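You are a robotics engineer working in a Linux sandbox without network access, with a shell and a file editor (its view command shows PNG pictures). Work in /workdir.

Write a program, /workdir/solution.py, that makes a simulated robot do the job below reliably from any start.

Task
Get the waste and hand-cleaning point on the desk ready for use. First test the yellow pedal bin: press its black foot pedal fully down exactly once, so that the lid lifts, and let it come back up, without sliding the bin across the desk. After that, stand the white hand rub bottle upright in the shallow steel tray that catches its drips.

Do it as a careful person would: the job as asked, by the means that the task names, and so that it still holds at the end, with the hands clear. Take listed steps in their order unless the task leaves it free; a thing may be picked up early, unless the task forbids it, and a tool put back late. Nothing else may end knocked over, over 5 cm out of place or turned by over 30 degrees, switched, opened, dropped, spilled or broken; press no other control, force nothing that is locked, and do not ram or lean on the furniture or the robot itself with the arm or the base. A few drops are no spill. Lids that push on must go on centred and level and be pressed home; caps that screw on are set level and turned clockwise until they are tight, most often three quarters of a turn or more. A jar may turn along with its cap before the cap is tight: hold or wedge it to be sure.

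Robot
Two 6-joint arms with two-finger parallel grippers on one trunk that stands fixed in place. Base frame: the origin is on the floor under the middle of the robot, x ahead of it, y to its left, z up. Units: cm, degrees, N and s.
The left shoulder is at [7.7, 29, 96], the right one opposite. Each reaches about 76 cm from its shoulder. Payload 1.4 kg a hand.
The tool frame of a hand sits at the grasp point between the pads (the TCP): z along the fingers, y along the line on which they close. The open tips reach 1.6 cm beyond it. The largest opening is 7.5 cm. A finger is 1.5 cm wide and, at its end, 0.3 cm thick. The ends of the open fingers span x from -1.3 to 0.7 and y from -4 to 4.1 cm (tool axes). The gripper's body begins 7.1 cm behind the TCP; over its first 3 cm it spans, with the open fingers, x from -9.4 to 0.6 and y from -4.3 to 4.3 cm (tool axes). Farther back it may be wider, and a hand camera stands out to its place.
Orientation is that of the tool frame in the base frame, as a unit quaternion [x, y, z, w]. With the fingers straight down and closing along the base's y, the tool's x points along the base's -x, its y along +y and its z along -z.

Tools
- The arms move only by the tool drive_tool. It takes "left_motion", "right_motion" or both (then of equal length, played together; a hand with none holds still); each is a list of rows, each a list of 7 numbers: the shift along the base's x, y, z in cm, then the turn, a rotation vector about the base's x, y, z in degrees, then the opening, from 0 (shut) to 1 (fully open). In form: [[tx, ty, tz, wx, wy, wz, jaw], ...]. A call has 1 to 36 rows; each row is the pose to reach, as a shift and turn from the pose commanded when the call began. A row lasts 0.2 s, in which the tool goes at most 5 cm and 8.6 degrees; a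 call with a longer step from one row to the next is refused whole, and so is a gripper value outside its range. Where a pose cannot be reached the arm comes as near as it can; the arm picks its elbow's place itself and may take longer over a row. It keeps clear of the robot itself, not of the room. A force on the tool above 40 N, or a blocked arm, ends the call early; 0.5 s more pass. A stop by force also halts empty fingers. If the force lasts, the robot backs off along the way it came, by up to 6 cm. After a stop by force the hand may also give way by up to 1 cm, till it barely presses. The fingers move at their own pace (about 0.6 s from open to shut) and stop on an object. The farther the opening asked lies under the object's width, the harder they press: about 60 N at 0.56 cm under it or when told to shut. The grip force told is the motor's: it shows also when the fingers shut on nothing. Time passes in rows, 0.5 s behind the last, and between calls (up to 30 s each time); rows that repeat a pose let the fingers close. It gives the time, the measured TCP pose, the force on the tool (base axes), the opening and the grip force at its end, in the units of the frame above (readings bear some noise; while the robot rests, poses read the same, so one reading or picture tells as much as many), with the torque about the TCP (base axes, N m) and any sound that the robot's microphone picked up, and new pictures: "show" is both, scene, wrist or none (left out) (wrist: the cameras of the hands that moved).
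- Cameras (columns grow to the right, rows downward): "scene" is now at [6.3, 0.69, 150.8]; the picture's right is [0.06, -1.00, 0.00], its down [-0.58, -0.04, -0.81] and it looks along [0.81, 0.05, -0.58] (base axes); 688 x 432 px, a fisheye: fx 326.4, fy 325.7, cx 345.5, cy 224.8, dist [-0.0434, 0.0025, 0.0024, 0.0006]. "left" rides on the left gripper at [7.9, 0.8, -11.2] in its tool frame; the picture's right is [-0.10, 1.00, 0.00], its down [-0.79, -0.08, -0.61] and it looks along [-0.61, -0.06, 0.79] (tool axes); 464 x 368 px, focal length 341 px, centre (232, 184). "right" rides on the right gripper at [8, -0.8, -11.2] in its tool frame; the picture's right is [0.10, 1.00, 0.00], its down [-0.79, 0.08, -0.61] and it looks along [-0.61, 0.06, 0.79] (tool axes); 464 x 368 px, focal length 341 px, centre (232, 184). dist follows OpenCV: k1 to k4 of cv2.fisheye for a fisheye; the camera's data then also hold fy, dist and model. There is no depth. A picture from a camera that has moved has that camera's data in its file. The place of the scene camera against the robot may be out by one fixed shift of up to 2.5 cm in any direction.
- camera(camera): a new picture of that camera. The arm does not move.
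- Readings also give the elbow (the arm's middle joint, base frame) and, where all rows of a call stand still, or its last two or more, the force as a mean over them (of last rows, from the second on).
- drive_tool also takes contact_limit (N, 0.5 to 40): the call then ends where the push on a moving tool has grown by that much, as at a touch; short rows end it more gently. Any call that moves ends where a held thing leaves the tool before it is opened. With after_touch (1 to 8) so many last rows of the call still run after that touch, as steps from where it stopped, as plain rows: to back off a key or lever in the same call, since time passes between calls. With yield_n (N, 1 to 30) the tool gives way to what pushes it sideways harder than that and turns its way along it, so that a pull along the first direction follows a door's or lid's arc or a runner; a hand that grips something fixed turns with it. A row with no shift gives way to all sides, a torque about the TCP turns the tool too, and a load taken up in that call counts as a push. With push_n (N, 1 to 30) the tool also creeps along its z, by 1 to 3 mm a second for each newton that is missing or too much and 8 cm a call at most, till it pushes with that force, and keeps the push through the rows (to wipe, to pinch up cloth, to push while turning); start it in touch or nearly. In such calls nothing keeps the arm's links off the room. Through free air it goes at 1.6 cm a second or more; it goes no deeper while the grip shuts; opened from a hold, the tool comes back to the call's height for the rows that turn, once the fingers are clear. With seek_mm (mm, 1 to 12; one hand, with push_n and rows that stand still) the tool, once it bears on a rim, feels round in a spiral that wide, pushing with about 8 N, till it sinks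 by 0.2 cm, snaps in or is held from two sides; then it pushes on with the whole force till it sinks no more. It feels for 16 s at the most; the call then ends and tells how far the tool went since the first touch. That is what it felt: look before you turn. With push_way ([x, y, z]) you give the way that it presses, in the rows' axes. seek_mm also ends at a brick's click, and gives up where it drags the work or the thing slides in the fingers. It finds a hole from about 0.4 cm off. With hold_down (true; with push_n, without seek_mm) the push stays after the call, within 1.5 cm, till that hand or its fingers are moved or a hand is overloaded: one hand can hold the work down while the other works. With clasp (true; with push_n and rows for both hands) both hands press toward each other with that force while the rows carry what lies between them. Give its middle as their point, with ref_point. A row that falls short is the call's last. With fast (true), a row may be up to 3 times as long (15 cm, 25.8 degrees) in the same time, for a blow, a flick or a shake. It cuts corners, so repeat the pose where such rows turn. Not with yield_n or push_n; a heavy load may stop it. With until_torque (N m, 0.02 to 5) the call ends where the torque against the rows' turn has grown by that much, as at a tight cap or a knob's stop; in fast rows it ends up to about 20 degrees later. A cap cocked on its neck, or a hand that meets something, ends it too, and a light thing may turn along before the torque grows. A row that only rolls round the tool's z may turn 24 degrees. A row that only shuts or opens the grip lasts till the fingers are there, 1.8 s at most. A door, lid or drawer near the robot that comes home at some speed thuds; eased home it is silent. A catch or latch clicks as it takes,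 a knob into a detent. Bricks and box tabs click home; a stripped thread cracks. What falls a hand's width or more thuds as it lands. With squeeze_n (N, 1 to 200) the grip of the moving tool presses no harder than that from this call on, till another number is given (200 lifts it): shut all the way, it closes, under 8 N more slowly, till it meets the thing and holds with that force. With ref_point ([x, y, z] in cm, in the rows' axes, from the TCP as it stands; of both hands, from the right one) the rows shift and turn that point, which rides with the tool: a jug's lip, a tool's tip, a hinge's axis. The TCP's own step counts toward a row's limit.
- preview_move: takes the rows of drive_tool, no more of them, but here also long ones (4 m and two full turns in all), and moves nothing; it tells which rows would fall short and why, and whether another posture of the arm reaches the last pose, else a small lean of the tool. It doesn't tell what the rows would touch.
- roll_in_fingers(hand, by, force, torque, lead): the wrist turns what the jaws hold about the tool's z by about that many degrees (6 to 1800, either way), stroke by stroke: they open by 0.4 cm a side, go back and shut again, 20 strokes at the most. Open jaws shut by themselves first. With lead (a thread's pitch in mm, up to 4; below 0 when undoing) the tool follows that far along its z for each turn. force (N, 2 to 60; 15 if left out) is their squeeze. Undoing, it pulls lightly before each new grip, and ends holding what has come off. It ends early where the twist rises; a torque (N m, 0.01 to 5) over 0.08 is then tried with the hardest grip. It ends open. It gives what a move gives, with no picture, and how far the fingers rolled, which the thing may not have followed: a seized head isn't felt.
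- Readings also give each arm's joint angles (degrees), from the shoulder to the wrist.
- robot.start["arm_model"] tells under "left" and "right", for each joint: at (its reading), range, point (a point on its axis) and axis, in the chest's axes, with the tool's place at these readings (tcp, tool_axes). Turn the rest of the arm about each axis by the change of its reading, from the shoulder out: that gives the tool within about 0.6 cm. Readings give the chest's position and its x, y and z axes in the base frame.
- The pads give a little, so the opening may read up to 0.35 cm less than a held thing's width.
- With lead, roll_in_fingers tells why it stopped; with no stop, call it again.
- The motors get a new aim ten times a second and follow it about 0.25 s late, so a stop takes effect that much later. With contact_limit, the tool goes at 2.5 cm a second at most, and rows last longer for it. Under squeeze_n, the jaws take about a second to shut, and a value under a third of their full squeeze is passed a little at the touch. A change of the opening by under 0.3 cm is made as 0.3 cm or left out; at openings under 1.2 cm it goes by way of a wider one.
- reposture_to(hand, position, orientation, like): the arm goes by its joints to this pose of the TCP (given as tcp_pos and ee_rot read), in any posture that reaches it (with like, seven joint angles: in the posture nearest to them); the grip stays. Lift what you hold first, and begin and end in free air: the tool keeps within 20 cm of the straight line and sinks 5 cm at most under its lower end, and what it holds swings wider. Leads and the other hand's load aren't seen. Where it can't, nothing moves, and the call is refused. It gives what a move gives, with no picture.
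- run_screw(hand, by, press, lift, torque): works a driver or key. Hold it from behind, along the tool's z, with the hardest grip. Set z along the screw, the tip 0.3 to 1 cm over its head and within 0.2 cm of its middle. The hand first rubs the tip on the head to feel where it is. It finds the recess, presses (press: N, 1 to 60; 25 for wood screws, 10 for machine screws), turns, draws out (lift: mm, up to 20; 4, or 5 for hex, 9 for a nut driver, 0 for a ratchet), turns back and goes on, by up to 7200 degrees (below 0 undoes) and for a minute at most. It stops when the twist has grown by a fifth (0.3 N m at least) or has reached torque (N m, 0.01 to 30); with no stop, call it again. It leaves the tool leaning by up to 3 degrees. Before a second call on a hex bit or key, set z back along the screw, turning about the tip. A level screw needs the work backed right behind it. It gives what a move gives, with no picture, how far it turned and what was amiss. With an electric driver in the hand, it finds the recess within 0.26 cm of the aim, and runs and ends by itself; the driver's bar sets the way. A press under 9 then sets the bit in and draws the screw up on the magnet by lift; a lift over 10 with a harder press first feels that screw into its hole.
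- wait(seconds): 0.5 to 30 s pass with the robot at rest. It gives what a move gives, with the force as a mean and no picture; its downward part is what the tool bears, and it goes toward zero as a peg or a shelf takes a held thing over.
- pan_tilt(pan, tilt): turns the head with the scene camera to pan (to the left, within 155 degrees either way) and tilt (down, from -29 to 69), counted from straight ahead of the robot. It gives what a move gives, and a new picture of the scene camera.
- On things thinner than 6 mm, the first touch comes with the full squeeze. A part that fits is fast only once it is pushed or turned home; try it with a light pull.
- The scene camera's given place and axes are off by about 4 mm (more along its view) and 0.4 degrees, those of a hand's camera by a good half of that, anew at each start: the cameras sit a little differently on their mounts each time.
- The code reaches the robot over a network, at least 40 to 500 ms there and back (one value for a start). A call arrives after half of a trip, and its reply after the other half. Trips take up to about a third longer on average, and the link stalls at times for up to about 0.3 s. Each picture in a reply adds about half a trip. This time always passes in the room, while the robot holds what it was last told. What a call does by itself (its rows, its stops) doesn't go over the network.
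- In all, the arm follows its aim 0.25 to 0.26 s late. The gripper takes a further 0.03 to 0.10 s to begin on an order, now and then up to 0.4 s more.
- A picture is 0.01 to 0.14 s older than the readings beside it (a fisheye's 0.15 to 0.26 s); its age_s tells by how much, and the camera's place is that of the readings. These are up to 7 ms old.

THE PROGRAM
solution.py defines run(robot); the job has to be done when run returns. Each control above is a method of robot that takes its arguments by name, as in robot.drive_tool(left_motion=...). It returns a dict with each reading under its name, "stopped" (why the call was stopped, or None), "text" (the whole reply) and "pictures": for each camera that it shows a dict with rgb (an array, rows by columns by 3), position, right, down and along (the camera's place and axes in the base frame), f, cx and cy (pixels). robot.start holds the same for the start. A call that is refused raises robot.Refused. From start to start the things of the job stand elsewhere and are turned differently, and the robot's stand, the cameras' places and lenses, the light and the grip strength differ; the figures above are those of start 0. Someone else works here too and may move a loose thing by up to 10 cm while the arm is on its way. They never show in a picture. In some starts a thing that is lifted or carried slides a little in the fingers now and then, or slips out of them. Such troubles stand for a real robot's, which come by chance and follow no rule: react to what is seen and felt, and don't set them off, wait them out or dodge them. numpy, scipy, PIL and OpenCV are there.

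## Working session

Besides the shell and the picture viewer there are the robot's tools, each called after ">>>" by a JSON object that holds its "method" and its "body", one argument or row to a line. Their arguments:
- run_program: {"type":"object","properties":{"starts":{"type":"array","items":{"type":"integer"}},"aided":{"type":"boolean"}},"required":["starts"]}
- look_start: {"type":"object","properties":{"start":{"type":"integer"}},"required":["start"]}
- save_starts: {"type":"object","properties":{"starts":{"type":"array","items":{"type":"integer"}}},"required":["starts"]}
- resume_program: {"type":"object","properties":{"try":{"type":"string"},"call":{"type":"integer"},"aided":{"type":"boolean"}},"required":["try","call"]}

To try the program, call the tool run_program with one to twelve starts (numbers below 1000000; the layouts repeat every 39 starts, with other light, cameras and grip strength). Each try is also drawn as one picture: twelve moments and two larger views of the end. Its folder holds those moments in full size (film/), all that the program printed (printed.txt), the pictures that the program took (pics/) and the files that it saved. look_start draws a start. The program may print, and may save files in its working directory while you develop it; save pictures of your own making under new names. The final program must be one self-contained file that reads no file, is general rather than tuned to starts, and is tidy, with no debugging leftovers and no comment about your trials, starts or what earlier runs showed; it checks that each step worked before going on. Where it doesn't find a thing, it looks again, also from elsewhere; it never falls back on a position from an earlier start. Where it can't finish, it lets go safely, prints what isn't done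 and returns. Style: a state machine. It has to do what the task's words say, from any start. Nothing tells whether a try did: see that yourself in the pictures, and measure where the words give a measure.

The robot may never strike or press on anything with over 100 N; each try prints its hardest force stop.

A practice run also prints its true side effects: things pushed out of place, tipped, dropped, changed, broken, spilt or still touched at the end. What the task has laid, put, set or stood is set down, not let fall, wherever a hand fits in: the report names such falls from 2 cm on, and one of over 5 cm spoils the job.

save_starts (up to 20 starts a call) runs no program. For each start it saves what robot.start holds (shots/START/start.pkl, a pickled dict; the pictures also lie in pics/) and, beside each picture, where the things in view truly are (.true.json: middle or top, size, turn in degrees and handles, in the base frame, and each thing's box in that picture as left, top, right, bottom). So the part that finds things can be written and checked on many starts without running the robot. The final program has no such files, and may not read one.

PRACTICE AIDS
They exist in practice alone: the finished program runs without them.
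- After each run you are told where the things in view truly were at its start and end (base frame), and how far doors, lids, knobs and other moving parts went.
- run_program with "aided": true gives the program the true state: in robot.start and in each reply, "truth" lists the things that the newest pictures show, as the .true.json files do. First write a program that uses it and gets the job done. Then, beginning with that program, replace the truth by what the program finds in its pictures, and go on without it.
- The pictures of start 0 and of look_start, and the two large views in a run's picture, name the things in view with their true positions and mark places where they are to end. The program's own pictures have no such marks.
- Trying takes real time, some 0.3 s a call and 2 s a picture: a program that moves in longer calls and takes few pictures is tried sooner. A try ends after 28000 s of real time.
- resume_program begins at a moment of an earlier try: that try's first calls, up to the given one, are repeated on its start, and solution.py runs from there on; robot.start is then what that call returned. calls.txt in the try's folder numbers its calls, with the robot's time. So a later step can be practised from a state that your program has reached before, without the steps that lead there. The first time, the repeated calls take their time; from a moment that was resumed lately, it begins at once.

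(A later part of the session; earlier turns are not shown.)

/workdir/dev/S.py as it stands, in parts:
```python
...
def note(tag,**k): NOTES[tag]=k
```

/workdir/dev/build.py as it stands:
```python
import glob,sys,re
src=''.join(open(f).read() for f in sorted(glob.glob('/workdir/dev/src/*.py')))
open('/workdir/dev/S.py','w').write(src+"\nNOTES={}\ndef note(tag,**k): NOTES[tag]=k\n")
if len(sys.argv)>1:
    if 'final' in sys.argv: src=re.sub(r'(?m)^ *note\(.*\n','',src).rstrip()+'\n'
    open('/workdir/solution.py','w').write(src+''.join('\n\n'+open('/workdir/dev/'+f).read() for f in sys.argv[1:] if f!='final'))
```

```bash
cd /workdir && cat dev/src/40_arm.py dev/src/50_plan.py
```

```text
# ---------------------------------------------------------------- driving an arm

FRICTION_LAG = np.array([0.2, 0.5, 0.4, 0.45, 0.3, 0.3])  # degrees by which a moving joint trails
MOST_ROWS, ROW_TURN = 36, 7.5


class Setback(Exception):
    """A step did not work."""


def between(postures, step):
    """A path through postures on which no joint turns by more than step at a time."""
    path = [postures[0][None]]
    for here, there in zip(postures, postures[1:]):
        path.append(np.linspace(here, there, int(np.abs(there - here).max() / step) + 2)[1:])
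    return np.concatenate(path)


class Arm(Chain):
    """Drives one arm. Its joints are soft, so each command leads the aim by what they will give."""

    def __init__(self, robot, side):
        super().__init__(robot.start, side)
        self.robot, self.jaw, self.heard = robot, 1.0, ""
        self.read(robot.start)
        self.start_over()

    def read(self, reply):
        self.now = self.posture(reply)
        self.position = np.array(reply[self.side + "_tcp_pos"])
        self.rotation = Rotation.from_quat(reply[self.side + "_ee_rot"]).as_matrix()
        self.opening = reply[self.side + "_gripper_width"]
        self.heard += str(reply.get("heard", ""))

    @property
    def pose(self):
        return Pose(self.rotation, self.position)

    def start_over(self):
        """Take the measured posture as the commanded one, as the robot does after a stop."""
        self.aim = self.command = self.now
        self.push, self.lead, self.trim = np.zeros(3), np.zeros(6), np.zeros(6)

    def give(self, posture, push):
        return np.degrees(self.torques(posture, push, FINGERTIP) / STIFFNESS)

    def move(self, postures=(), pace=4.0, push=None, rest=1, **options):
        """Go through the postures at pace cm a row, while the tool's push changes evenly to push."""
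        aims = between([self.aim, self.aim, *postures], 1.0)
        pushes = np.linspace(self.push, self.push if push is None else push, len(aims))
        leads = [self.lead]
        for step in np.diff(aims, axis=0):
            leads.append(np.clip(leads[-1] + 5 * step, -FRICTION_LAG, FRICTION_LAG))
        commands = aims + self.give(aims, pushes) + leads + self.trim
        self.aim, self.push, self.lead = aims[-1], pushes[-1], leads[-1]
        self.send(between([self.command, *commands[1:]], 0.5), pace, rest, options)

    def send(self, commands, pace, rest, options):
        positions, rotations = self.tool(commands)
        turns = Rotation.from_matrix(rotations[1:] @ np.swapaxes(rotations[:-1], 1, 2)).magnitude()
        steps = np.maximum(np.linalg.norm(np.diff(positions, axis=0), axis=1) / pace, np.degrees(turns) / ROW_TURN)
        clock = np.append(0.0, np.cumsum(steps + 1e-6))
        ticks = np.append(np.linspace(0, clock[-1], int(clock[-1]) + 2)[1:], [clock[-1]] * rest)
        commands = np.stack([np.interp(ticks, clock, joint) for joint in commands.T], axis=1)
        for batch in np.array_split(commands, -(-len(commands) // MOST_ROWS)):
            (origin, axes), (positions, rotations) = self.tool(self.command), self.tool(batch)
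            twists = Rotation.from_matrix(rotations @ axes.T).as_rotvec(degrees=True)
            rows = np.column_stack([positions - origin, twists, np.full(len(batch), self.jaw)])
            reply = self.robot.drive_tool(**{self.side + "_motion": rows.tolist()}, **options)
            self.command = batch[-1]
            self.read(reply)
            trouble = reply["stopped"] or next((key for key in reply if "out of reach" in key), None)
            if trouble:
                self.start_over()
                raise Setback(f"the {self.side} arm stopped: {trouble}")

    def follow(self, positions, rotations, **options):
        """Move the tool through these poses, or not at all where one of them is out of reach."""
        postures = self.solve(positions, rotations)
        if np.isnan(postures).any():
            raise Setback(f"the {self.side} arm does not reach far enough")
        self.move(postures, **options)

    def go(self, position, rotation=None, **options):
        """Move the tool along a straight line."""
        start, axes = self.tool(self.aim)
        twist = Rotation.from_matrix((axes if rotation is None else rotation) @ axes.T).as_rotvec(degrees=True)
        shares = np.linspace(0, 1, 12)[1:, None]
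        self.follow(start + shares * (position - start), twisted(shares * twist) @ axes, **options)

    def shift(self, by, **options):
        self.go(self.tool(self.aim)[0] + by, **options)

    def back_off(self, distance, **options):
        """Draw the tool back along its fingers, as far as the arm reaches."""
        position, rotation = self.tool(self.aim)
        postures = self.solve(position - np.linspace(0, distance, 12)[1:, None] * self.rotation[:, 2], rotation)
        self.move(list(takewhile(allowed, postures)), **options)

    def correct(self):
        """Trim the next commands by what the arm is off its aim."""
        miss = self.aim - self.now
        miss *= np.abs(miss) > 0.1
        self.trim = self.trim + 0.8 * miss
        self.lead = np.clip(self.lead + 2 * miss, -FRICTION_LAG, FRICTION_LAG)

    def settle(self, within=0.2):
        for _ in range(3):
            if np.linalg.norm(self.tool(self.aim)[0] - self.position) > within:
                self.correct()
                self.move(pace=1.0)

    def relax(self):
        """Command the posture that the arm has, so that it does not spring off when it lets go."""
        self.send(np.array([self.command, self.now]), 0.5, 1, {})
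        self.aim = self.command
        self.push, self.lead, self.trim = np.zeros(3), np.zeros(6), np.zeros(6)

    def grip(self, jaw, **options):
        if jaw != self.jaw:
            self.jaw = jaw
            self.move(rest=6, **options)

    def look(self):
        """A picture of the hand's camera, with the gripper masked out."""
        view = View(self.robot.camera(camera=self.side)["pictures"][self.side])
        fingers = [(piece + [0, self.opening / 2, 0]) * [1, side, 1] for piece in FINGER_PIECES for side in (1, -1)]
        view.cover(map(self.pose.of, [BODY_PIECE, *fingers]), 9)
        return view


# ---------------------------------------------------------------- choosing hands and ways

STAND_OFF = 8.0      # how far before its goal the hand takes its first close look
PEDAL_STROKE = 2.8
CARRY_HEIGHT = 3.9   # of the bottle's foot over the desk
# The fingers' opening, and where the bottle's axis is to cross the pads, in the tool frame.
FULL_OPENING, GRIP_POINT = 7.5, np.array([-0.3, 0.0, -0.5])
# The same for a fallen bottle, where the fingertips have to keep off the desk.
LOW_OPENING, LOW_GRIP_POINT = 5.4, np.array([-0.3, 0.0, 0.0])


class Layout:
    """Where the things were last seen."""

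    def __init__(self):
        self.bin = self.bottle = self.tray = None
        self.home = None  # where the bottle stood at first
        self.panelling = []

    def bin_posts(self):
        """Upright cylinders (middle of the top, radius) that fill out the bin."""
        pedal = [[*self.bin.of(PEDAL_SPOT + [0, side, 0]), 2.8] for side in (-2.4, 0, 2.4)]
        return np.array([[*self.bin.of(BIN_HEIGHT * UP), BIN_RADIUS + 0.2], *pedal])

    def fixtures(self):
        posts = [[0, 0, DESK, 999], *self.bin_posts(), *self.panelling]
        if self.tray:
            posts += [[*self.tray.of(np.array([along, 0, TRAY_HEIGHT])), 7.5] for along in (-5, 0, 5)]
        return np.array(posts)

    def bottle_posts(self):
        if has_fallen(self.bottle):
            return np.array([[*self.bottle.of(along * UP) + BOTTLE_RADIUS * UP, 4.0] for along in (3, 9, 15)])
        return np.array([[*self.bottle.of(14.5 * UP), BOTTLE_RADIUS], [*self.bottle.of(BOTTLE_HEIGHT * UP), 2.0]])

    def posts(self):
        return np.concatenate([self.fixtures(), self.bottle_posts()])


def gap(centres, radii, posts):
    """The least distance between these balls and these upright cylinders."""
    least, (x, y, z) = 99.0, np.moveaxis(centres, -1, 0).copy()
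    for post in posts:
        side, top = np.sqrt((x - post[0]) ** 2 + (y - post[1]) ** 2) - post[3], z - post[2]
        distance = np.where(np.minimum(side, top) > 0, np.sqrt(side ** 2 + top ** 2), np.maximum(side, top))
        least = np.minimum(least, (distance - radii).min(axis=-1, initial=99))
    return least


def options(*ranges):
    return np.array(list(product(*ranges)), float).T


def reaches(arm, position, rotations):
    """The postures for a position, and merits for the reach that is left beyond it."""
    outward = heading(bearing(position.reshape(-1, 3)[0] - arm.base))
    beyond = [arm.solve(position + farther * outward, rotations, 0.0) for farther in (-1, -0.5, 0, 0.5, 1, 2, 3)]
    return arm.solve(position, rotations, 2.0), 2.0 * np.isfinite(beyond)[..., 0].sum(axis=0)


def best(merits):
    merits = np.where(np.isnan(merits), -np.inf, merits)
    return merits.max(), merits.argmax()


def staleness(rotations, tried):
    """A cost for orientations like those that have been tried in vain."""
    alike = 1 + 2 * np.cos(np.radians(18))
    return sum(2.0 * (np.sum(rotations * rotation, axis=(-1, -2)) > alike) for rotation in tried)


def plan_press(arm, layout, tried):
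    """The merit and the tool's orientation of this arm's best way to press the pedal."""
    spot = layout.bin.of(PEDAL_SPOT)
    swerve, pitch, roll = options(range(-70, 71, 10), range(16, 69, 4), range(-90, 91, 15))
    rotations = tool_axes(bearing(spot - arm.base) + swerve, pitch, roll)
    touch = spot - rotations @ FINGERTIP
    down, spare = reaches(arm, touch - PEDAL_STROKE * UP, rotations)
    centres, radii = arm.balls(np.stack([arm.solve(touch - STAND_OFF * rotations[..., 2], rotations),
                                         arm.solve(touch, rotations), down]), 0.0)
    hand = np.linalg.norm(centres[1] - spot, axis=-1) > 6.5
    room = gap(np.where(hand[..., None], centres, 999), radii, layout.fixtures()).min(axis=0)
    to_bottle = gap(centres, radii, layout.bottle_posts()).min(axis=0)
    camera = touch + rotations @ CAMERA_BALLS[0, :3]
    sight = gap(np.linspace(camera, spot, 6, axis=1)[:, :4], np.zeros(4), layout.bottle_posts())
    strain = np.linalg.norm(arm.give(down, -20 * UP)[:, 3:], axis=1)
    merits = (3 * np.minimum(room, 2.0) + 2 * np.minimum(to_bottle, 3.5) + 0.5 * np.minimum(sight, 6.0)
              + 0.5 * np.minimum(camera[:, 2] - spot[2], 4.0) + spare
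              - 0.15 * strain - 0.02 * np.abs(swerve) - 0.03 * np.abs(roll) - staleness(rotations, tried))
    merit, k = best(np.where(np.minimum(room, to_bottle) > 0.3, merits, np.nan))
    note('press plan ' + arm.side, merit=merit, way=(swerve[k], pitch[k], roll[k]), room=room[k], bottle=to_bottle[k], elbow=down[k, 2], sight=sight[k], cam=camera[k, 2] - spot[2])
    return merit, rotations[k]


def plan_hold(arm, cap, pitches, posts, eye):
    """For each pitch, the merit and the tool's orientation of the best way to hold the cap there."""
    swerve, pitch = np.meshgrid(np.arange(-60.0, 61.0, 10.0), pitches)
    rotations = tool_axes(bearing(cap - arm.base) + swerve, pitch)
    position = cap - rotations @ GRIP_POINT
    hold, spare = reaches(arm, position, rotations)
    before = arm.solve(position - STAND_OFF * rotations[..., 2], rotations)
    centres, radii = arm.balls(np.stack([before, hold]), FULL_OPENING)
    room = gap(centres, radii, posts).min(axis=0)
    sight = unit(cap - GRIP_HEIGHT * UP - eye)
    to_sight = (np.linalg.norm(np.cross(centres[1] - eye, sight), axis=-1) - radii).min(axis=-1)
    merits = (3 * np.minimum(room, 3.0) + 0.3 * np.minimum(to_sight, 6.0) + spare
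              - 0.03 * np.abs(swerve) - 0.03 * np.abs(pitch - 32) - 0.1 * np.maximum(pitch - 36, 0))
    merits = np.where(room > 0.3, merits, -np.inf)
    return merits.max(axis=1), rotations[np.arange(len(pitches)), merits.argmax(axis=1)]


def plan_grasp(arm, layout, tried, eye):
    """The merit and the tool's orientation of this arm's best grasp for bringing the bottle to the tray."""
    pitches = np.arange(-8.0, 57.0, 4.0)
    (taking, rotations), (setting, _) = (plan_hold(arm, pose.of(GRIP_HEIGHT * UP), pitches, layout.fixtures(), eye)
                                         for pose in (layout.bottle, layout.tray))
    # The hand's camera will correct the pitch by a few degrees, and the tray should be in reach even so.
    risk = sum(np.isinf(ndimage.minimum_filter1d(setting, size, mode="constant", cval=-np.inf)) for size in (3, 5))
    merit, k = best(taking + setting - 1.5 * risk - staleness(rotations, tried))
    note('grasp plan ' + arm.side, merit=merit, pitch=pitches[k], yaw=bearing(rotations[k][:, 2]))
    return merit, rotations[k]


def plan_raising(arm, layout, tried):
    """The merit and the tool's orientation of this arm's best grasp on the fallen bottle, and the bottle's way up."""
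    lying, shares = layout.bottle, np.linspace(0, 1, 7)[:, None]
    around, pitch, swerve, along = options(range(-60, 61, 10), range(-8, 65, 8), range(-60, 61, 20), (0, 5, 10))
    upright = turned("Z", bearing(lying.origin - arm.base) + swerve - around)
    twist = Rotation.from_matrix(upright @ lying.rotation.T).as_rotvec(degrees=True)
    axes = np.array([twisted(share * twist) for share in shares]) @ lying.rotation
    feet = lying.of((shares * along)[..., None] * UP)
    feet[..., 2] = DESK + CARRY_HEIGHT * shares ** 3 + BOTTLE_RADIUS * np.linalg.norm(axes[..., :2, 2], axis=-1)
    rotations = axes @ tool_axes(around, pitch)
    positions = feet + GRIP_HEIGHT * axes[..., 2] - rotations @ LOW_GRIP_POINT
    postures = np.stack([arm.solve(positions[0] - STAND_OFF * rotations[0, ..., 2], rotations[0]),
                         *arm.solve(positions, rotations, -0.5)])
    to_limits = np.minimum(postures - JOINT_LOW, JOINT_HIGH - postures).min(axis=(0, 2))
    able = np.isfinite(to_limits) & np.all(np.diff(axes[..., 2, 2], axis=0) > 0, axis=0)
    centres, radii = arm.balls(postures[:, able], LOW_OPENING)
    hand = np.linalg.norm(centres[1] - lying.of(GRIP_HEIGHT * UP), axis=-1) > 5.0
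    room = np.full(len(able), np.nan)
    room[able] = gap(np.where(hand[..., None], centres, 999), radii, layout.fixtures()).min(axis=0)
    room = np.minimum(room, gap(feet[-1, :, None], np.array([BOTTLE_RADIUS]), layout.bin_posts()))
    merits = (3 * np.minimum(room, 2.5) + 0.3 * np.minimum(to_limits, 12) - 0.06 * np.abs(around) - 0.1 * along
              - 0.02 * np.abs(pitch - 20) - 0.02 * np.linalg.norm(twist, axis=1) - staleness(rotations[0], tried))
    merit, k = best(np.where(room > 0.3, merits, np.nan))
    note('raise plan ' + arm.side, merit=merit, way=(around[k], pitch[k], swerve[k], along[k]), room=room[k], able=able.sum(), twist=np.linalg.norm(twist[k]))
    return merit, rotations[0, k], [Pose(*both) for both in zip(axes[:, k], feet[:, k])]


def detour(start, goal, layout):
    """The places, if any, that the bottle's foot has to pass to keep off the bin and its pedal."""
    ways = [[]] + [[(3 * start + goal) / 4 - out * layout.bin.rotation[:, 0]] for out in (3, 6, 9, 12)]

    def merit(way):
        path = between([start, *way, goal], 1.0)[2:]
        return min(gap(path, np.full(len(path), BOTTLE_RADIUS), layout.bin_posts()), 1.0)
    return max(ways, key=merit)


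def route(arm, goal, posts):
    """Postures that lead from the parked arm to the goal with the most room to spare."""
    position, rotation = arm.tool(goal)
    up, back = options((0, 6, 12, 20), (0, 6, 12, 20))
    vias = arm.solve(position + up[:, None] * UP - back[:, None] * heading(goal[0]), rotation)
    ways = [[arm.parked(via[0]), via, goal] for via in [goal, *vias] if not np.isnan(via).any()]

    def merit(way):
        path = between(way, 3.0)
        room = gap(*arm.balls(path, arm.opening), posts)
        return -np.sum(np.maximum(7 - room, 0) ** 3) - len(path)
    return max(ways, key=merit)
```

```bash
cd /workdir && cat dev/src/60_job.py
```

```text
# ---------------------------------------------------------------- the job

HEAD_TURNS = ((15, 45), (35, 55), (-10, 38), (55, 45))               # pan from the bin's bearing, and tilt
PARKINGS = ({"left": 70, "right": -50}, {"left": 90, "right": -65})  # swing from the bin's bearing
ASIDE = {"left": 40, "right": -50}                                   # swing while the bin is still sought
SIDESTEPS = (0.0, 1.5, -1.5)                                         # places across the tray, tried in turn
MOST_SETBACKS, MOST_TRIPS, MOST_RAISINGS = 12, 6, 4
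LID_SHUT, LID_LIFTED, LID_WIDE, LID_FULL = 5.0, 35.0, 60.0, 64.0
NO_PUSH, PUSH_STEP, MOST_PUSH = np.zeros(3), 2.0, 37.0
PUSH_LEAN, CENTRING = 0.17, 1.2  # level push on the pedal: per N of downward push, and per cm of drift


class State(Enum):
    CLEAR_VIEW = auto()
    SURVEY = auto()
    AIM_AT_PEDAL = auto()
    PRESS_PEDAL = auto()
    RELEASE_PEDAL = auto()
    BREAK_OFF_PRESS = auto()
    REACH_FOR_BOTTLE = auto()
    LIFT_BOTTLE = auto()
    CARRY_BOTTLE = auto()
    SET_BOTTLE_DOWN = auto()
    PUT_BOTTLE_BACK = auto()
    RAISE_FALLEN_BOTTLE = auto()
    STAND_BOTTLE_AT_HOME = auto()
    LET_GO = auto()
    WITHDRAW = auto()
    END = auto()


# The state that follows a setback; WITHDRAW where none is named.
FALLBACK = {State.CLEAR_VIEW: State.CLEAR_VIEW,
            State.SURVEY: State.CLEAR_VIEW,
            State.PRESS_PEDAL: State.BREAK_OFF_PRESS,
            State.LIFT_BOTTLE: State.PUT_BOTTLE_BACK,
            State.CARRY_BOTTLE: State.PUT_BOTTLE_BACK,
            State.SET_BOTTLE_DOWN: State.PUT_BOTTLE_BACK,
            State.STAND_BOTTLE_AT_HOME: State.PUT_BOTTLE_BACK,
            State.PUT_BOTTLE_BACK: State.LET_GO}


def need(found, lack):
    if found is None:
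        raise Setback(lack)
    return found


def in_tray(tray, foot):
    """Whether a bottle that stands here is inside the rim. It cannot stand half on the rim, hence the slack."""
    return np.all(np.abs(tray.inverse().of(foot))[:2] < TRAY_BED.max(axis=0)[:2] - BOTTLE_RADIUS + 1.0)


def holds_cap(arm):
    return arm.jaw == 0 and abs(arm.opening - 2 * CAP_RADIUS) < 0.7


def sight_held(arm, expected, play):
    """The pose of the bottle in the fingers; the expected one where the hand's camera cannot make it out."""
    if not holds_cap(arm):
        raise Setback("the cap is not between the fingers")
    return sight_bottle(arm.look(), expected, play) or expected


class Hold:
    """The bottle in the fingers. It is steered against the pose in which it stood, so steady errors cancel."""

    def __init__(self, arm, foot, seen):
        self.arm, self.tool, self.source = arm, arm.pose, foot
        self.foot, self.turn, self.slide, self.trips = foot, 0.0, 0.0, 0
        self.in_hand = arm.pose.inverse() @ sight_held(arm, seen, 1.0)

    def check(self):
        """Make sure that the bottle is still held, and see how far it has slid down in the fingers."""
        gripped = self.arm.pose @ self.in_hand
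        seen = sight_held(self.arm, gripped @ Pose(np.eye(3), -self.slide * UP), 2.0)
        self.slide = max(GRIP_HEIGHT - (gripped.inverse() @ seen).of(GRIP_HEIGHT * UP)[2], 0.0)
        note('slide', slide=self.slide)

    def bring(self, foot, turn=None, **options):
        """Hold the bottle upright with its foot here, turned so far from how it stood."""
        turn = self.turn if turn is None else turn
        rotation = turned("Z", turn) @ self.tool.rotation
        grip = self.tool.of(GRIP_POINT) + foot - self.source + self.slide * UP
        self.arm.go(grip - rotation @ GRIP_POINT, rotation, **options)
        self.foot, self.turn = foot, turn

    def lift(self):
        self.bring(self.foot + 0.5 * UP, push=BOTTLE_WEIGHT * UP, pace=0.7)
        self.bring(standing(self.foot).of(CARRY_HEIGHT * UP), pace=1.0)
        self.arm.settle(0.4)

    def carry(self, place, turn, layout):
        """Take the bottle over a place in one sweep, with no halt over the tray's rim."""
        goal = standing(place).of(CARRY_HEIGHT * UP)
        for via in detour(self.foot, goal, layout):
            self.bring(via, pace=2.0)
        self.bring(goal, turn, pace=4.5)
        self.arm.settle(0.3)
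        self.trips += 1

    def lower(self, level):
        """Set the foot down on this level and let it take the weight. Gives by how much it rests too high."""
        arm = self.arm
        for above in (2.0, 1.0):
            self.bring(np.array([*self.foot[:2], level + above]), pace=0.6)
            arm.correct()
        self.bring(self.foot - UP, pace=0.6)
        height = arm.tool(arm.aim)[0][2]
        self.bring(self.foot - 0.3 * UP, push=NO_PUSH, pace=0.6)
        note('touchdown', high=arm.position[2] - height, off=arm.position - arm.tool(arm.aim)[0])
        return arm.position[2] - height

    def resume(self):
        """Go on from where the arm has stopped."""
        self.foot = self.source + self.arm.pose.of(GRIP_POINT) - self.tool.of(GRIP_POINT) - self.slide * UP
        self.turn = bearing(self.arm.rotation[:, 2]) - bearing(self.tool.rotation[:, 2])


class Job:
    """The state machine. Each state is the method of its name and returns the next state."""

    def __init__(self, robot):
        self.robot, self.layout = robot, Layout()
        self.arms = [Arm(robot, side) for side in ("left", "right")]
        self.parkings, self.parking = cycle(PARKINGS), PARKINGS[0]
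        self.arm = self.hold = None  # the arm that is out at work, and its hold on the bottle
        self.arrived = False         # whether that arm has got to its work
        self.tried = []              # orientations in which a hand has been sent out in vain
        self.overview = None         # the head camera's picture of the things where they were last found
        self.first_view = None       # the same from when they were first found
        self.ahead, self.head = robot.start["head pan, tilt"][0], None
        self.camera_shift = np.zeros(3)
        self.widest_lid, self.rim_touches, self.raisings = 0.0, 0, 0
        self.pedal_pressed = self.lid_shut = self.bottle_placed = False

    def run(self):
        state, setbacks = State.CLEAR_VIEW, 0
        while state is not State.END:
            note('state', state=state.name)
            try:
                state = getattr(self, state.name.lower())()
            except Exception as setback:  # whatever fails, the arm still has to let go and withdraw
                print(f"{state.name}: {setback}")
                state, setbacks = FALLBACK.get(state, State.WITHDRAW), setbacks + 1
            # An arm that is still out gets a few more chances to let go and withdraw.
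            if setbacks > MOST_SETBACKS + (4 if self.arm else 0):
                state = State.END
        if self.widest_lid < LID_WIDE:
            print("Not done: the pedal was not seen to go fully down.")
        elif not self.lid_shut:
            print("Not done: the lid was not seen to come back down.")
        if not self.bottle_placed:
            print("Not done: the bottle was not seen standing in the tray.")

    # ---- looking

    def look(self, turn=HEAD_TURNS[0]):
        """A picture of the head camera, with the arms masked out."""
        head = {"pan": float(np.clip(self.ahead + turn[0], -150, 150)), "tilt": turn[1]}
        reply = self.robot.camera(camera="scene") if head == self.head else self.robot.pan_tilt(**head)
        view = View(reply["pictures"]["scene"], self.camera_shift)
        self.head = head
        for arm in self.arms:
            centres, radii = arm.balls(arm.now, arm.opening)
            view.cover_balls(centres, radii + 1.5)
        return view

    def seek(self, find, *where):
        """What find makes of the first head position from which it sees its thing, or None."""
        found = (find(self.look(turn), *where) for turn in HEAD_TURNS)
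        return next((thing for thing in found if thing is not None), None)

    def gauge_lid(self):
        return self.seek(lid_angle, self.layout.bin) or 0.0

    def watch(self):
        """Make sure that the bin and the bottle are still where they were surveyed."""
        view = self.look()
        for name, pose, solids in (("bin", self.layout.bin, BIN), ("bottle", self.layout.bottle, BOTTLE)):
            if not has_stayed(self.overview, view, pose, solids):
                raise Setback(f"the {name} has moved")

    def is_over_tray(self):
        """Whether the held bottle is over its spot in the tray, which is sought anew if it has moved."""
        layout, view = self.layout, self.look()
        layout.bottle = Pose(np.eye(3), self.hold.foot)
        view.cover(map(layout.bottle.of, BOTTLE), 3)
        if not has_stayed(self.overview, view, layout.tray, [TRAY_RIM]):
            layout.tray = need(find_tray(view, layout, desk_spots(layout.tray.origin, 12)), "the tray has moved")
            self.overview = view
        return np.all(np.abs((self.spot_in_tray() - self.hold.foot) @ layout.tray.rotation)[:2] < [2.5, 0.8])

    def spot_in_tray(self):
        return self.layout.tray.of(np.array([0.0, SIDESTEPS[self.rim_touches % len(SIDESTEPS)], 0.0]))

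    # ---- moving

    def park(self, parking):
        self.parking = parking
        for arm in self.arms:
            arm.move([arm.parked(arm.aim[0]), arm.parked(self.ahead + parking[arm.side])])

    def send_out(self, plans, target, tool_point):
        """Bring the arm with the best plan out, until this point of its tool stands off the target."""
        (merit, rotation, *_), arm = max(zip(plans, self.arms), key=lambda pair: pair[0][0])
        if merit == -np.inf:
            raise Setback("neither hand has a free way there")
        self.arm, self.arrived = arm, False
        self.tried.append(rotation)
        goal = arm.solve(target - rotation @ (tool_point + [0, 0, STAND_OFF]), rotation)
        arm.move(route(arm, goal, self.layout.posts()))
        self.arrived = True
        self.watch()
        return arm, rotation

    def take_cap(self, plans, opening, tool_point):
        """Shut a hand's fingers on the cap, guided by its camera. Gives the bottle's pose as that camera saw it."""
        surveyed = seen = self.layout.bottle
        cap = seen.of(GRIP_HEIGHT * UP)
        arm, rotation = self.send_out(plans, cap, tool_point)
        arm.grip(opening / FULL_OPENING)
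        for before, play in ((4.5, 4.0), (0.0, 2.0), *[(0.0, 1.0)] * 3):
            seen = need(sight_bottle(arm.look(), seen, play), "the hand does not see the bottle")
            last, cap, axes = cap, seen.of(GRIP_HEIGHT * UP), seen.rotation @ surveyed.rotation.T @ rotation
            arm.go(cap - axes @ (tool_point + [0, 0, before]), axes, pace=1.5)
            arm.settle()
            if play == 1.0 and np.linalg.norm(cap - last) < 0.6:
                break
        self.watch()
        arm.grip(0.0)
        if not holds_cap(arm):
            raise Setback("the fingers have missed the cap")
        return seen

    def carry_to(self, spot):
        """Carry the bottle over a spot, turned as suits the arm there."""
        fingers = self.hold.tool.rotation[:, 2]
        (merit,), (axes,) = plan_hold(self.arm, spot + GRIP_HEIGHT * UP, [-np.degrees(np.arcsin(fingers[2]))],
                                      self.layout.fixtures(), self.overview.eye)
        if merit == -np.inf or self.hold.trips >= MOST_TRIPS:
            raise Setback("the bottle does not get there with this grasp")
        self.hold.carry(spot, bearing(axes[:, 2]) - bearing(fingers), self.layout)
        self.hold.check()

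    # ---- states

    def clear_view(self):
        """Turn to the bin and park the arms out of sight, each time at another place."""
        for pan in (0, 0, 40, -40):
            view = self.look((pan, 35))
            patch = yellow_patch(view, 250)
            if patch is not None:
                self.ahead = bearing(view.rays(patch.mean(axis=0)))
                break
            self.park(ASIDE)
        self.park(next(self.parkings))
        return State.SURVEY

    def survey(self):
        """Find the things, see what has been done and choose what is next."""
        layout = self.layout
        found = need(self.seek(find_bin), "the bin is not to be seen")
        if abs(bearing(found.origin) - self.ahead) > 20:
            self.ahead = bearing(found.origin)
            raise Setback("the bin lies far to one side of the view")
        rise = (DESK - found.origin[2]) * UP
        self.camera_shift = self.camera_shift + rise
        layout.bin = found._replace(origin=found.origin + rise)
        if self.pedal_pressed:
            self.lid_shut = need(self.seek(lid_angle, layout.bin), "the lid is not to be seen") < LID_SHUT
            if not self.lid_shut:
                raise Setback("the lid has not come down")
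        self.overview = self.look()
        layout.panelling = find_panelling(self.overview)
        spots = desk_spots(layout.bin.of(PEDAL_SPOT), 60)
        found = self.seek(find_bottle, layout, spots)
        if found is None and self.first_view:
            found = self.seek(find_fallen_bottle, layout, self.first_view)
        layout.bottle = need(found, "the bottle is not to be seen")
        note('bottle', bottle=found)
        if has_fallen(found):
            return State.RAISE_FALLEN_BOTTLE if self.raisings < MOST_RAISINGS else State.END
        layout.home, self.first_view = layout.home or found, self.first_view or self.overview
        layout.tray = self.seek(find_tray, layout, spots)
        note('survey', bin=layout.bin, bottle=layout.bottle, tray=layout.tray)
        if not self.pedal_pressed:
            return State.AIM_AT_PEDAL
        need(layout.tray, "the tray is not to be seen")
        self.bottle_placed = in_tray(layout.tray, layout.bottle.origin)
        return State.END if self.bottle_placed else State.REACH_FOR_BOTTLE

    def aim_at_pedal(self):
        """Bring the shut fingertips just over the pedal, guided by the hand's camera."""
        layout = self.layout
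        spot = layout.bin.of(PEDAL_SPOT)
        arm, rotation = self.send_out([plan_press(arm, layout, self.tried) for arm in self.arms], spot, FINGERTIP)
        seen = np.zeros(7)
        arm.grip(0.0)
        for before, play in ((UP - 3 * rotation[:, 2], 1.4), (1.2 * UP, 0.4), (1.2 * UP, 0.25)):
            view = arm.look()
            view.cover([displaced(layout.bottle, seen, arm.position).of(BOTTLE_ROOM)], 0)
            seen = need(sight_pedal(view, arm.position, layout.bin, seen, play), "the hand does not see the pedal")
            spot = layout.bin.of(turned("Z", seen[6]) @ PEDAL_SPOT) + seen[:3]
            arm.go(spot + before - rotation @ FINGERTIP, twisted(seen[3:6]) @ rotation, pace=1.5)
            arm.settle()
        return State.PRESS_PEDAL

    def bear_down(self, force, position, rotation):
        """Push down from the height that the fingertips have now.

        The soft wrist draws the tips back as the pedal gives, so the push leans forward and against their drift.
        """
        arm = self.arm
        aim = np.array([*position[:2], arm.position[2]])
        push = force * (PUSH_LEAN * heading(bearing(rotation[:, 2])) - UP) + CENTRING * (aim - arm.position)
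        arm.go(aim, rotation, push=push, pace=0.7)

    def press_pedal(self):
        """Push ever harder, with the lid as the gauge, until it stands wide open and rises no more."""
        arm = self.arm
        arm.heard = ""
        arm.shift(-1.7 * UP, pace=0.4)
        position, rotation = arm.tool(arm.aim)
        force = lifting_force = 5.0
        while force <= MOST_PUSH:
            height = arm.position[2]
            try:
                self.bear_down(force, position, rotation)
            except Setback:
                # The jolt at the end of the stroke can stop the arm. While the lid is up, it is still the same press.
                if self.gauge_lid() < LID_LIFTED:
                    raise
            *drift, depth = position - arm.position
            lid = self.gauge_lid() if depth > 1.5 or "click" in arm.heard else 0.0
            rise, self.widest_lid = lid - self.widest_lid, max(lid, self.widest_lid)
            note('press', force=force, depth=depth, lid=lid)
            if rise > 2:
                lifting_force = force
            elif lid > LID_FULL or (lid > LID_WIDE and force > lifting_force):
                self.pedal_pressed, self.tried = True, []
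                return State.RELEASE_PEDAL
            if np.linalg.norm(drift) > 3.0 or (depth > PEDAL_STROKE + 0.4 and lid < LID_SHUT):
                raise Setback("the fingertips are off the pedal")
            if height - arm.position[2] < 0.4:
                force += PUSH_STEP
        raise Setback("the pedal does not go fully down")

    def release_pedal(self):
        arm = self.arm
        down = arm.tool(arm.aim)
        for force in np.linspace(-arm.push[2], 0, 4)[1:]:
            self.bear_down(force, *down)
        arm.shift((PEDAL_STROKE + 1) * UP, push=NO_PUSH, pace=0.15)
        return State.WITHDRAW

    def break_off_press(self):
        """Stop pushing. A press that has clicked or lifted the lid counts and is never repeated."""
        self.pedal_pressed = self.widest_lid > LID_LIFTED or "click" in self.arm.heard
        self.arm.relax()
        return State.WITHDRAW

    def reach_for_bottle(self):
        plans = [plan_grasp(arm, self.layout, self.tried, self.overview.eye) for arm in self.arms]
        seen = self.take_cap(plans, FULL_OPENING, GRIP_POINT)
        self.hold, self.tried = Hold(self.arm, self.layout.bottle.origin, seen), []
        return State.LIFT_BOTTLE

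    def lift_bottle(self):
        self.hold.lift()
        self.hold.check()
        return State.CARRY_BOTTLE

    def carry_bottle(self):
        self.carry_to(self.spot_in_tray())
        return State.SET_BOTTLE_DOWN if self.is_over_tray() else State.CARRY_BOTTLE

    def set_bottle_down(self):
        too_high = self.hold.lower(DESK + TRAY_FLOOR)
        if not self.is_over_tray():
            return State.LIFT_BOTTLE
        # The more often the foot seems to rest on the rim, the likelier it is that the height is read wrong.
        if too_high > 1.0 + 0.15 * self.rim_touches:
            self.rim_touches += 1
            return State.LIFT_BOTTLE
        return State.LET_GO

    def put_bottle_back(self):
        hold = self.hold
        hold.resume()
        if holds_cap(self.arm):
            hold.lift()
            hold.carry(hold.source, 0.0, self.layout)
            hold.lower(DESK)
        return State.LET_GO

    def raise_fallen_bottle(self):
        """Take the bottle by its cap and swing it upright about its foot."""
        self.raisings += 1
        plans = [plan_raising(arm, self.layout, self.tried) for arm in self.arms]
        seen = self.take_cap(plans, LOW_OPENING, LOW_GRIP_POINT)
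        arm, (lying, *way) = self.arm, plans[self.arms.index(self.arm)][2]
        as_read = Pose(np.eye(3), seen.of(GRIP_HEIGHT * UP) - lying.of(GRIP_HEIGHT * UP))
        arm.move(push=BOTTLE_WEIGHT / 2 * UP, pace=0.7)
        # The second pass makes up for what the bottle has turned in the fingers.
        for poses in (way, way[-1:]):
            grasp = seen.inverse() @ arm.pose
            rotations, positions = map(np.array, zip(*[as_read @ pose @ grasp for pose in poses]))
            arm.follow(positions, rotations, push=BOTTLE_WEIGHT * UP, pace=1.2)
            arm.settle(0.4)
            seen = sight_held(arm, arm.pose @ grasp.inverse(), 3.0)
        self.hold, self.tried = Hold(arm, way[-1].origin, seen), []
        return State.STAND_BOTTLE_AT_HOME

    def stand_bottle_at_home(self):
        """This grasp is not exact enough for the tray, so the bottle first goes back to where it stood."""
        self.carry_to(self.layout.home.origin)
        self.hold.lower(DESK)
        return State.LET_GO

    def let_go(self):
        arm, hold = self.arm, self.hold
        hold.resume()
        self.layout.bottle, self.hold = standing(hold.foot), None
        if holds_cap(arm):
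            arm.relax()
            arm.grip(1.0)
        return State.WITHDRAW

    def withdraw(self):
        arm = self.arm
        if arm:
            if arm.opening > 1.0:
                arm.grip(1.0)
            if self.arrived:
                arm.back_off(STAND_OFF, push=NO_PUSH, pace=2.0)
            way_back = route(arm, arm.aim, self.layout.posts())[::-1]
            arm.move([*way_back, arm.parked(self.ahead + self.parking[arm.side])])
            self.arm = None
        return State.SURVEY


def run(robot):
    Job(robot).run()
```

```bash
cd /workdir && python3 dev/build.py final && grep -c "note(" solution.py; awk 'length>120' solution.py | wc -l; python3 -c "import solution; print('import ok')"; diff solution.py dev/final_052.py; cp solution.py dev/final_056.py; rm -rf dev/src_bak8; cp -r dev/src dev/src_bak8; python3 -m pyflakes solution.py 2>/dev/null | head
```

```text
0
0
import ok
984,986c984
<     # The hand's camera will correct the pitch by a few degrees, and the tray should be in reach even so.
<     risk = sum(np.isinf(ndimage.minimum_filter1d(setting, size, mode="constant", cval=-np.inf)) for size in (3, 5))
<     merit, k = best(taking + setting - 1.5 * risk - staleness(rotations, tried))
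---
>     merit, k = best(taking + setting - staleness(rotations, tried))
```

>>> {"method": "run_program", "body": {
  "starts": [390070,390040,390041,390042,390043,390045,390046,390047,390048,390049,390050,390051]
}}

```text
start 390070: the program ran to its end; ended at 123 s after 75 calls; force stops 0; side effects: none; picture: runs/056_start390070/film.png
truly, at the start (base frame, cm): soiled waste bin pedal middle [64.3, -17.5, 78.9], turned to -0.0 degrees (shut 0.0, open 6.0); hand rub bottle middle [75.7, 0.7, 84.5], turned 154.0 degrees; instrument tray middle [64.5, 26.0, 75.9], turned -45.0 degrees
truly, at the end (base frame, cm): soiled waste bin pedal middle [64.3, -17.5, 78.9], turned to -0.0 degrees (shut 0.0, open 6.0); hand rub bottle middle [64.5, 25.1, 84.9], turned 149.0 degrees
truly, parts that move: soiled waste bin pedal turns from 0 (shut) to 6 (open) degrees: -0 at the start, -0 to 6.5 on the way, -0 at the end; soiled waste bin lid turns from 0 (shut) to 94 (open) degrees: -0 at the start, -0 to 27.7 on the way, -0 at the end

start 390040: the program ran to its end; ended at 240 s after 120 calls; force stops 0; side effects: none; picture: runs/056_start390040/film.png
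truly, at the start (base frame, cm): soiled waste bin pedal middle [63.7, -17.7, 78.9], turned to -0.0 degrees (shut 0.0, open 6.0); hand rub bottle middle [59.2, 4.9, 84.5], turned 99.0 degrees; instrument tray top [53.6, 19.1, 75.3], turned 174.0 degrees; instrument tray middle [53.6, 19.1, 75.9], turned 174.0 degrees
truly, at the end (base frame, cm): soiled waste bin pedal middle [63.7, -17.7, 78.9], turned to -0.0 degrees (shut 0.0, open 6.0); hand rub bottle middle [53.9, 19.0, 84.9], turned 109.0 degrees
truly, parts that move: soiled waste bin pedal turns from 0 (shut) to 6 (open) degrees: -0 at the start, -0 to 6.5 on the way, -0 at the end; soiled waste bin lid turns from 0 (shut) to 94 (open) degrees: -0 at the start, -0 to 23.5 on the way, -0 at the end; desk phone nine key slides from 0 (shut) to 2 (open) mm: -0 at the start, -0 to -0 on the way, -0 at the end
LIFT_BOTTLE: the left arm stopped: stopped in row 4 (left hand): the held thing left the tool; the commanded pose is now the measured one
LIFT_BOTTLE: the left arm stopped: stopped in row 4 (left hand): the held thing left the tool; the commanded pose is now the measured one

start 390041: the program ran to its end; ended at 170 s after 110 calls; force stops 0; side effects: none; picture: runs/056_start390041/film.png
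truly, at the start (base frame, cm): soiled waste bin pedal middle [70.4, -14.6, 78.9], turned to -0.0 degrees (shut 0.0, open 6.0); hand rub bottle middle [60.9, -3.3, 84.5], turned 56.0 degrees; instrument tray top [61.8, 14.2, 75.3], turned 143.0 degrees; instrument tray middle [61.8, 14.2, 75.9], turned 143.0 degrees
truly, at the end (base frame, cm): soiled waste bin pedal middle [70.4, -14.6, 78.9], turned to -0.0 degrees (shut 0.0, open 6.0); hand rub bottle middle [61.7, 14.3, 84.9], turned 69.0 degrees
truly, parts that move: soiled waste bin pedal turns from 0 (shut) to 6 (open) degrees: -0 at the start, -0 to 6.5 on the way, -0 at the end; soiled waste bin lid turns from 0 (shut) to 94 (open) degrees: -0 at the start, -0 to 40.4 on the way, -0 at the end
LIFT_BOTTLE: the left arm stopped: stopped in row 2 (left hand): the held thing left the tool; the commanded pose is now the measured one

start 390042: the program ran to its end; ended at 159 s after 102 calls; force stops 0; side effects: none; picture: runs/056_start390042/film.png
truly, at the start (base frame, cm): soiled waste bin pedal middle [53.9, -22.7, 78.9], turned to -0.0 degrees (shut 0.0, open 6.0); hand rub bottle middle [61.6, 1.7, 84.5], turned -110.0 degrees; instrument tray top [63.9, 15.4, 75.3], turned 0.0 degrees; instrument tray middle [63.9, 15.4, 75.9], turned 0.0 degrees
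truly, at the end (base frame, cm): soiled waste bin pedal middle [53.9, -22.7, 78.9], turned to -0.0 degrees (shut 0.0, open 6.0); hand rub bottle middle [63.9, 15.6, 84.9], turned -95.0 degrees
truly, parts that move: soiled waste bin pedal turns from 0 (shut) to 6 (open) degrees: -0 at the start, -0 to 6.5 on the way, -0 at the end; soiled waste bin lid turns from 0 (shut) to 94 (open) degrees: -0 at the start, -0 to 42.1 on the way, -0 at the end; desk phone zero key slides from 0 (shut) to 2 (open) mm: -0 at the start, -0 to -0 on the way, -0 at the end; desk phone nine key slides from 0 (shut) to 2 (open) mm: -0 at the start, -0 to -0 on the way, -0 at the end
LIFT_BOTTLE: the left arm stopped: stopped in row 2 (left hand): the held thing left the tool; the commanded pose is now the measured one

start 390043: the program ran to its end; ended at 128 s after 77 calls; force stops 0; side effects: none; picture: runs/056_start390043/film.png
truly, at the start (base frame, cm): soiled waste bin pedal middle [64.2, -8.0, 78.9], turned to -0.0 degrees (shut 0.0, open 6.0); hand rub bottle middle [59.4, 9.3, 84.5], turned 77.0 degrees; instrument tray top [69.1, 25.5, 75.3], turned -161.0 degrees; instrument tray middle [69.1, 25.5, 75.9], turned -161.0 degrees
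truly, at the end (base frame, cm): soiled waste bin pedal middle [64.2, -8.0, 78.9], turned to -0.0 degrees (shut 0.0, open 6.0); hand rub bottle middle [69.7, 25.5, 84.9], turned 84.0 degrees; instrument tray top [69.1, 25.5, 75.3], turned -161.0 degrees
truly, parts that move: soiled waste bin pedal turns from 0 (shut) to 6 (open) degrees: -0 at the start, -0 to 6.5 on the way, -0 at the end; soiled waste bin lid turns from 0 (shut) to 94 (open) degrees: -0 at the start, -0 to 42.3 on the way, -0 at the end; desk phone nine key slides from 0 (shut) to 2 (open) mm: -0 at the start, -0 to -0 on the way, -0 at the end

start 390045: the program ran to its end; ended at 121 s after 74 calls; force stops 0; side effects: none; picture: runs/056_start390045/film.png
truly, at the start (base frame, cm): soiled waste bin pedal middle [55.8, -11.8, 78.9], turned to -0.0 degrees (shut 0.0, open 6.0); hand rub bottle middle [50.4, 2.4, 84.5], turned -17.0 degrees; instrument tray middle [59.1, 33.7, 75.9], turned -58.0 degrees
truly, at the end (base frame, cm): soiled waste bin pedal middle [55.8, -11.8, 78.9], turned to -0.0 degrees (shut 0.0, open 6.0); hand rub bottle middle [59.6, 33.4, 84.9], turned 19.0 degrees; instrument tray top [59.1, 33.7, 75.3], turned -58.0 degrees
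truly, parts that move: soiled waste bin pedal turns from 0 (shut) to 6 (open) degrees: -0 at the start, -0 to 6.5 on the way, -0 at the end; soiled waste bin lid turns from 0 (shut) to 94 (open) degrees: -0 at the start, -0 to 23.3 on the way, -0 at the end; cove light switch turns from -9 (shut) to 9 (open) degrees: 9 at the start, 9 to 9 on the way, 9 at the end; wall spot switch turns from -9 (shut) to 9 (open) degrees: 9 at the start, 9 to 9 on the way, 9 at the end

start 390046: the program ran to its end; ended at 134 s after 80 calls; force stops 0; side effects: none; picture: runs/056_start390046/film.png
truly, at the start (base frame, cm): soiled waste bin pedal middle [63.1, -9.9, 78.9], turned to -0.0 degrees (shut 0.0, open 6.0); hand rub bottle middle [52.8, 7.6, 84.5], turned 85.0 degrees; instrument tray top [61.8, 32.1, 75.3], turned -121.0 degrees; instrument tray middle [61.8, 32.1, 75.9], turned -121.0 degrees
truly, at the end (base frame, cm): soiled waste bin pedal middle [63.1, -9.9, 78.9], turned to -0.0 degrees (shut 0.0, open 6.0); hand rub bottle middle [62.3, 32.1, 84.9], turned 116.0 degrees; instrument tray top [61.8, 32.1, 75.3], turned -121.0 degrees
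truly, parts that move: soiled waste bin pedal turns from 0 (shut) to 6 (open) degrees: -0 at the start, -0 to 6.5 on the way, -0 at the end; soiled waste bin lid turns from 0 (shut) to 94 (open) degrees: -0 at the start, -0 to 24.9 on the way, -0 at the end; wall spot switch turns from -9 (shut) to 9 (open) degrees: 9 at the start, 9 to 9 on the way, 9 at the end

start 390047: the program ran to its end; ended at 146 s after 78 calls; force stops 0; side effects: none; picture: runs/056_start390047/film.png
truly, at the start (base frame, cm): soiled waste bin pedal middle [60.3, 36.6, 78.9], turned to -0.0 degrees (shut 0.0, open 6.0); hand rub bottle middle [37.9, 38.6, 84.5], turned 79.0 degrees; instrument tray middle [44.5, 60.1, 75.9], turned -81.0 degrees; soiled waste bin middle [70.6, 47.5, 92.2], turned -43.0 degrees; soiled waste bin lid middle [70.5, 47.4, 111.3], turned to -0.0 degrees (shut 0.0, open 94.0)
truly, at the end (base frame, cm): soiled waste bin pedal middle [60.3, 36.6, 78.9], turned to -0.0 degrees (shut 0.0, open 6.0); hand rub bottle middle [45.0, 59.9, 84.9], turned 83.0 degrees; instrument tray top [44.5, 60.1, 75.3], turned -81.0 degrees
truly, parts that move: soiled waste bin pedal turns from 0 (shut) to 6 (open) degrees: -0 at the start, -0 to 6.5 on the way, -0 at the end; soiled waste bin lid turns from 0 (shut) to 94 (open) degrees: -0 at the start, -0 to 24.3 on the way, -0 at the end

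start 390048: the program ran to its end; ended at 240 s after 143 calls; force stops 0; side effects: none; picture: runs/056_start390048/film.png
truly, at the start (base frame, cm): soiled waste bin pedal middle [59.3, -1.2, 78.9], turned to -0.0 degrees (shut 0.0, open 6.0); hand rub bottle middle [57.4, 17.2, 84.5], turned -5.0 degrees; instrument tray top [53.6, 31.1, 75.3], turned 4.0 degrees; instrument tray middle [53.6, 31.1, 75.9], turned 4.0 degrees
truly, at the end (base frame, cm): soiled waste bin pedal middle [59.3, -1.2, 78.9], turned to -0.0 degrees (shut 0.0, open 6.0); hand rub bottle middle [54.2, 31.5, 84.9], turned 11.0 degrees; instrument tray top [53.6, 31.1, 75.3], turned 4.0 degrees
truly, parts that move: soiled waste bin pedal turns from 0 (shut) to 6 (open) degrees: -0 at the start, -0 to 6.5 on the way, -0 at the end; soiled waste bin lid turns from 0 (shut) to 94 (open) degrees: -0 at the start, -0 to 39.3 on the way, -0 at the end; desk phone zero key slides from 0 (shut) to 2 (open) mm: -0 at the start, -0 to -0 on the way, -0 at the end; desk phone nine key slides from 0 (shut) to 2 (open) mm: -0 at the start, -0 to -0 on the way, -0 at the end
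LIFT_BOTTLE: the left arm stopped: stopped in row 5 (left hand): the held thing left the tool; the commanded pose is now the measured one
LIFT_BOTTLE: the left arm stopped: stopped in row 5 (left hand): the held thing left the tool; the commanded pose is now the measured one
LIFT_BOTTLE: the left arm stopped: stopped in row 5 (left hand): the held thing left the tool; the commanded pose is now the measured one

start 390049: the program ran to its end; ended at 130 s after 78 calls; force stops 0; side effects: none; picture: runs/056_start390049/film.png
truly, at the start (base frame, cm): soiled waste bin pedal middle [58.8, -14.1, 78.9], turned to -0.0 degrees (shut 0.0, open 6.0); hand rub bottle middle [55.0, -5.0, 84.5], turned 173.0 degrees; instrument tray top [63.1, 24.4, 75.3], turned -148.0 degrees
truly, at the end (base frame, cm): soiled waste bin pedal middle [58.8, -14.1, 78.9], turned to -0.0 degrees (shut 0.0, open 6.0); hand rub bottle middle [62.9, 24.1, 84.9], turned -158.0 degrees
truly, parts that move: soiled waste bin pedal turns from 0 (shut) to 6 (open) degrees: -0 at the start, -0 to 6.5 on the way, -0 at the end; soiled waste bin lid turns from 0 (shut) to 94 (open) degrees: -0 at the start, -0 to 20.7 on the way, -0 at the end

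start 390050: the program ran to its end; ended at 175 s after 99 calls; force stops 0; side effects: none; picture: runs/056_start390050/film.png
truly, at the start (base frame, cm): soiled waste bin pedal middle [68.0, -18.7, 78.9], turned to -0.0 degrees (shut 0.0, open 6.0); hand rub bottle middle [63.7, -8.0, 84.5], turned 3.0 degrees; instrument tray top [64.3, 17.0, 75.3], turned 56.0 degrees; instrument tray middle [64.3, 17.0, 75.9], turned 56.0 degrees
truly, at the end (base frame, cm): soiled waste bin pedal middle [68.0, -18.7, 78.9], turned to -0.0 degrees (shut 0.0, open 6.0); hand rub bottle middle [64.3, 16.9, 84.9], turned 30.0 degrees
truly, parts that move: soiled waste bin pedal turns from 0 (shut) to 6 (open) degrees: -0 at the start, -0 to 6.5 on the way, -0 at the end; soiled waste bin lid turns from 0 (shut) to 94 (open) degrees: -0 at the start, -0 to 36.8 on the way, -0 at the end
LIFT_BOTTLE: the left arm stopped: stopped in row 5 (left hand): the held thing left the tool; the commanded pose is now the measured one

start 390051: the program ran to its end; ended at 140 s after 79 calls; force stops 0; side effects: none; picture: runs/056_start390051/film.png
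truly, at the start (base frame, cm): soiled waste bin pedal middle [60.4, -19.7, 78.9], turned to -0.0 degrees (shut 0.0, open 6.0); hand rub bottle middle [65.0, 6.2, 84.5], turned 107.0 degrees; instrument tray top [70.5, 22.8, 75.3], turned -96.0 degrees; instrument tray middle [70.5, 22.8, 75.9], turned -96.0 degrees
truly, at the end (base frame, cm): soiled waste bin pedal middle [60.4, -19.7, 78.9], turned to -0.0 degrees (shut 0.0, open 6.0); hand rub bottle middle [70.6, 22.2, 84.9], turned 115.0 degrees
truly, parts that move: soiled waste bin pedal turns from 0 (shut) to 6 (open) degrees: -0 at the start, -0 to 6.5 on the way, -0 at the end; soiled waste bin lid turns from 0 (shut) to 94 (open) degrees: -0 at the start, -0 to 21.8 on the way, -0 at the end; desk phone zero key slides from 0 (shut) to 2 (open) mm: -0 at the start, -0 to -0 on the way, -0 at the end; desk phone nine key slides from 0 (shut) to 2 (open) mm: -0 at the start, -0 to -0 on the way, -0 at the end
```

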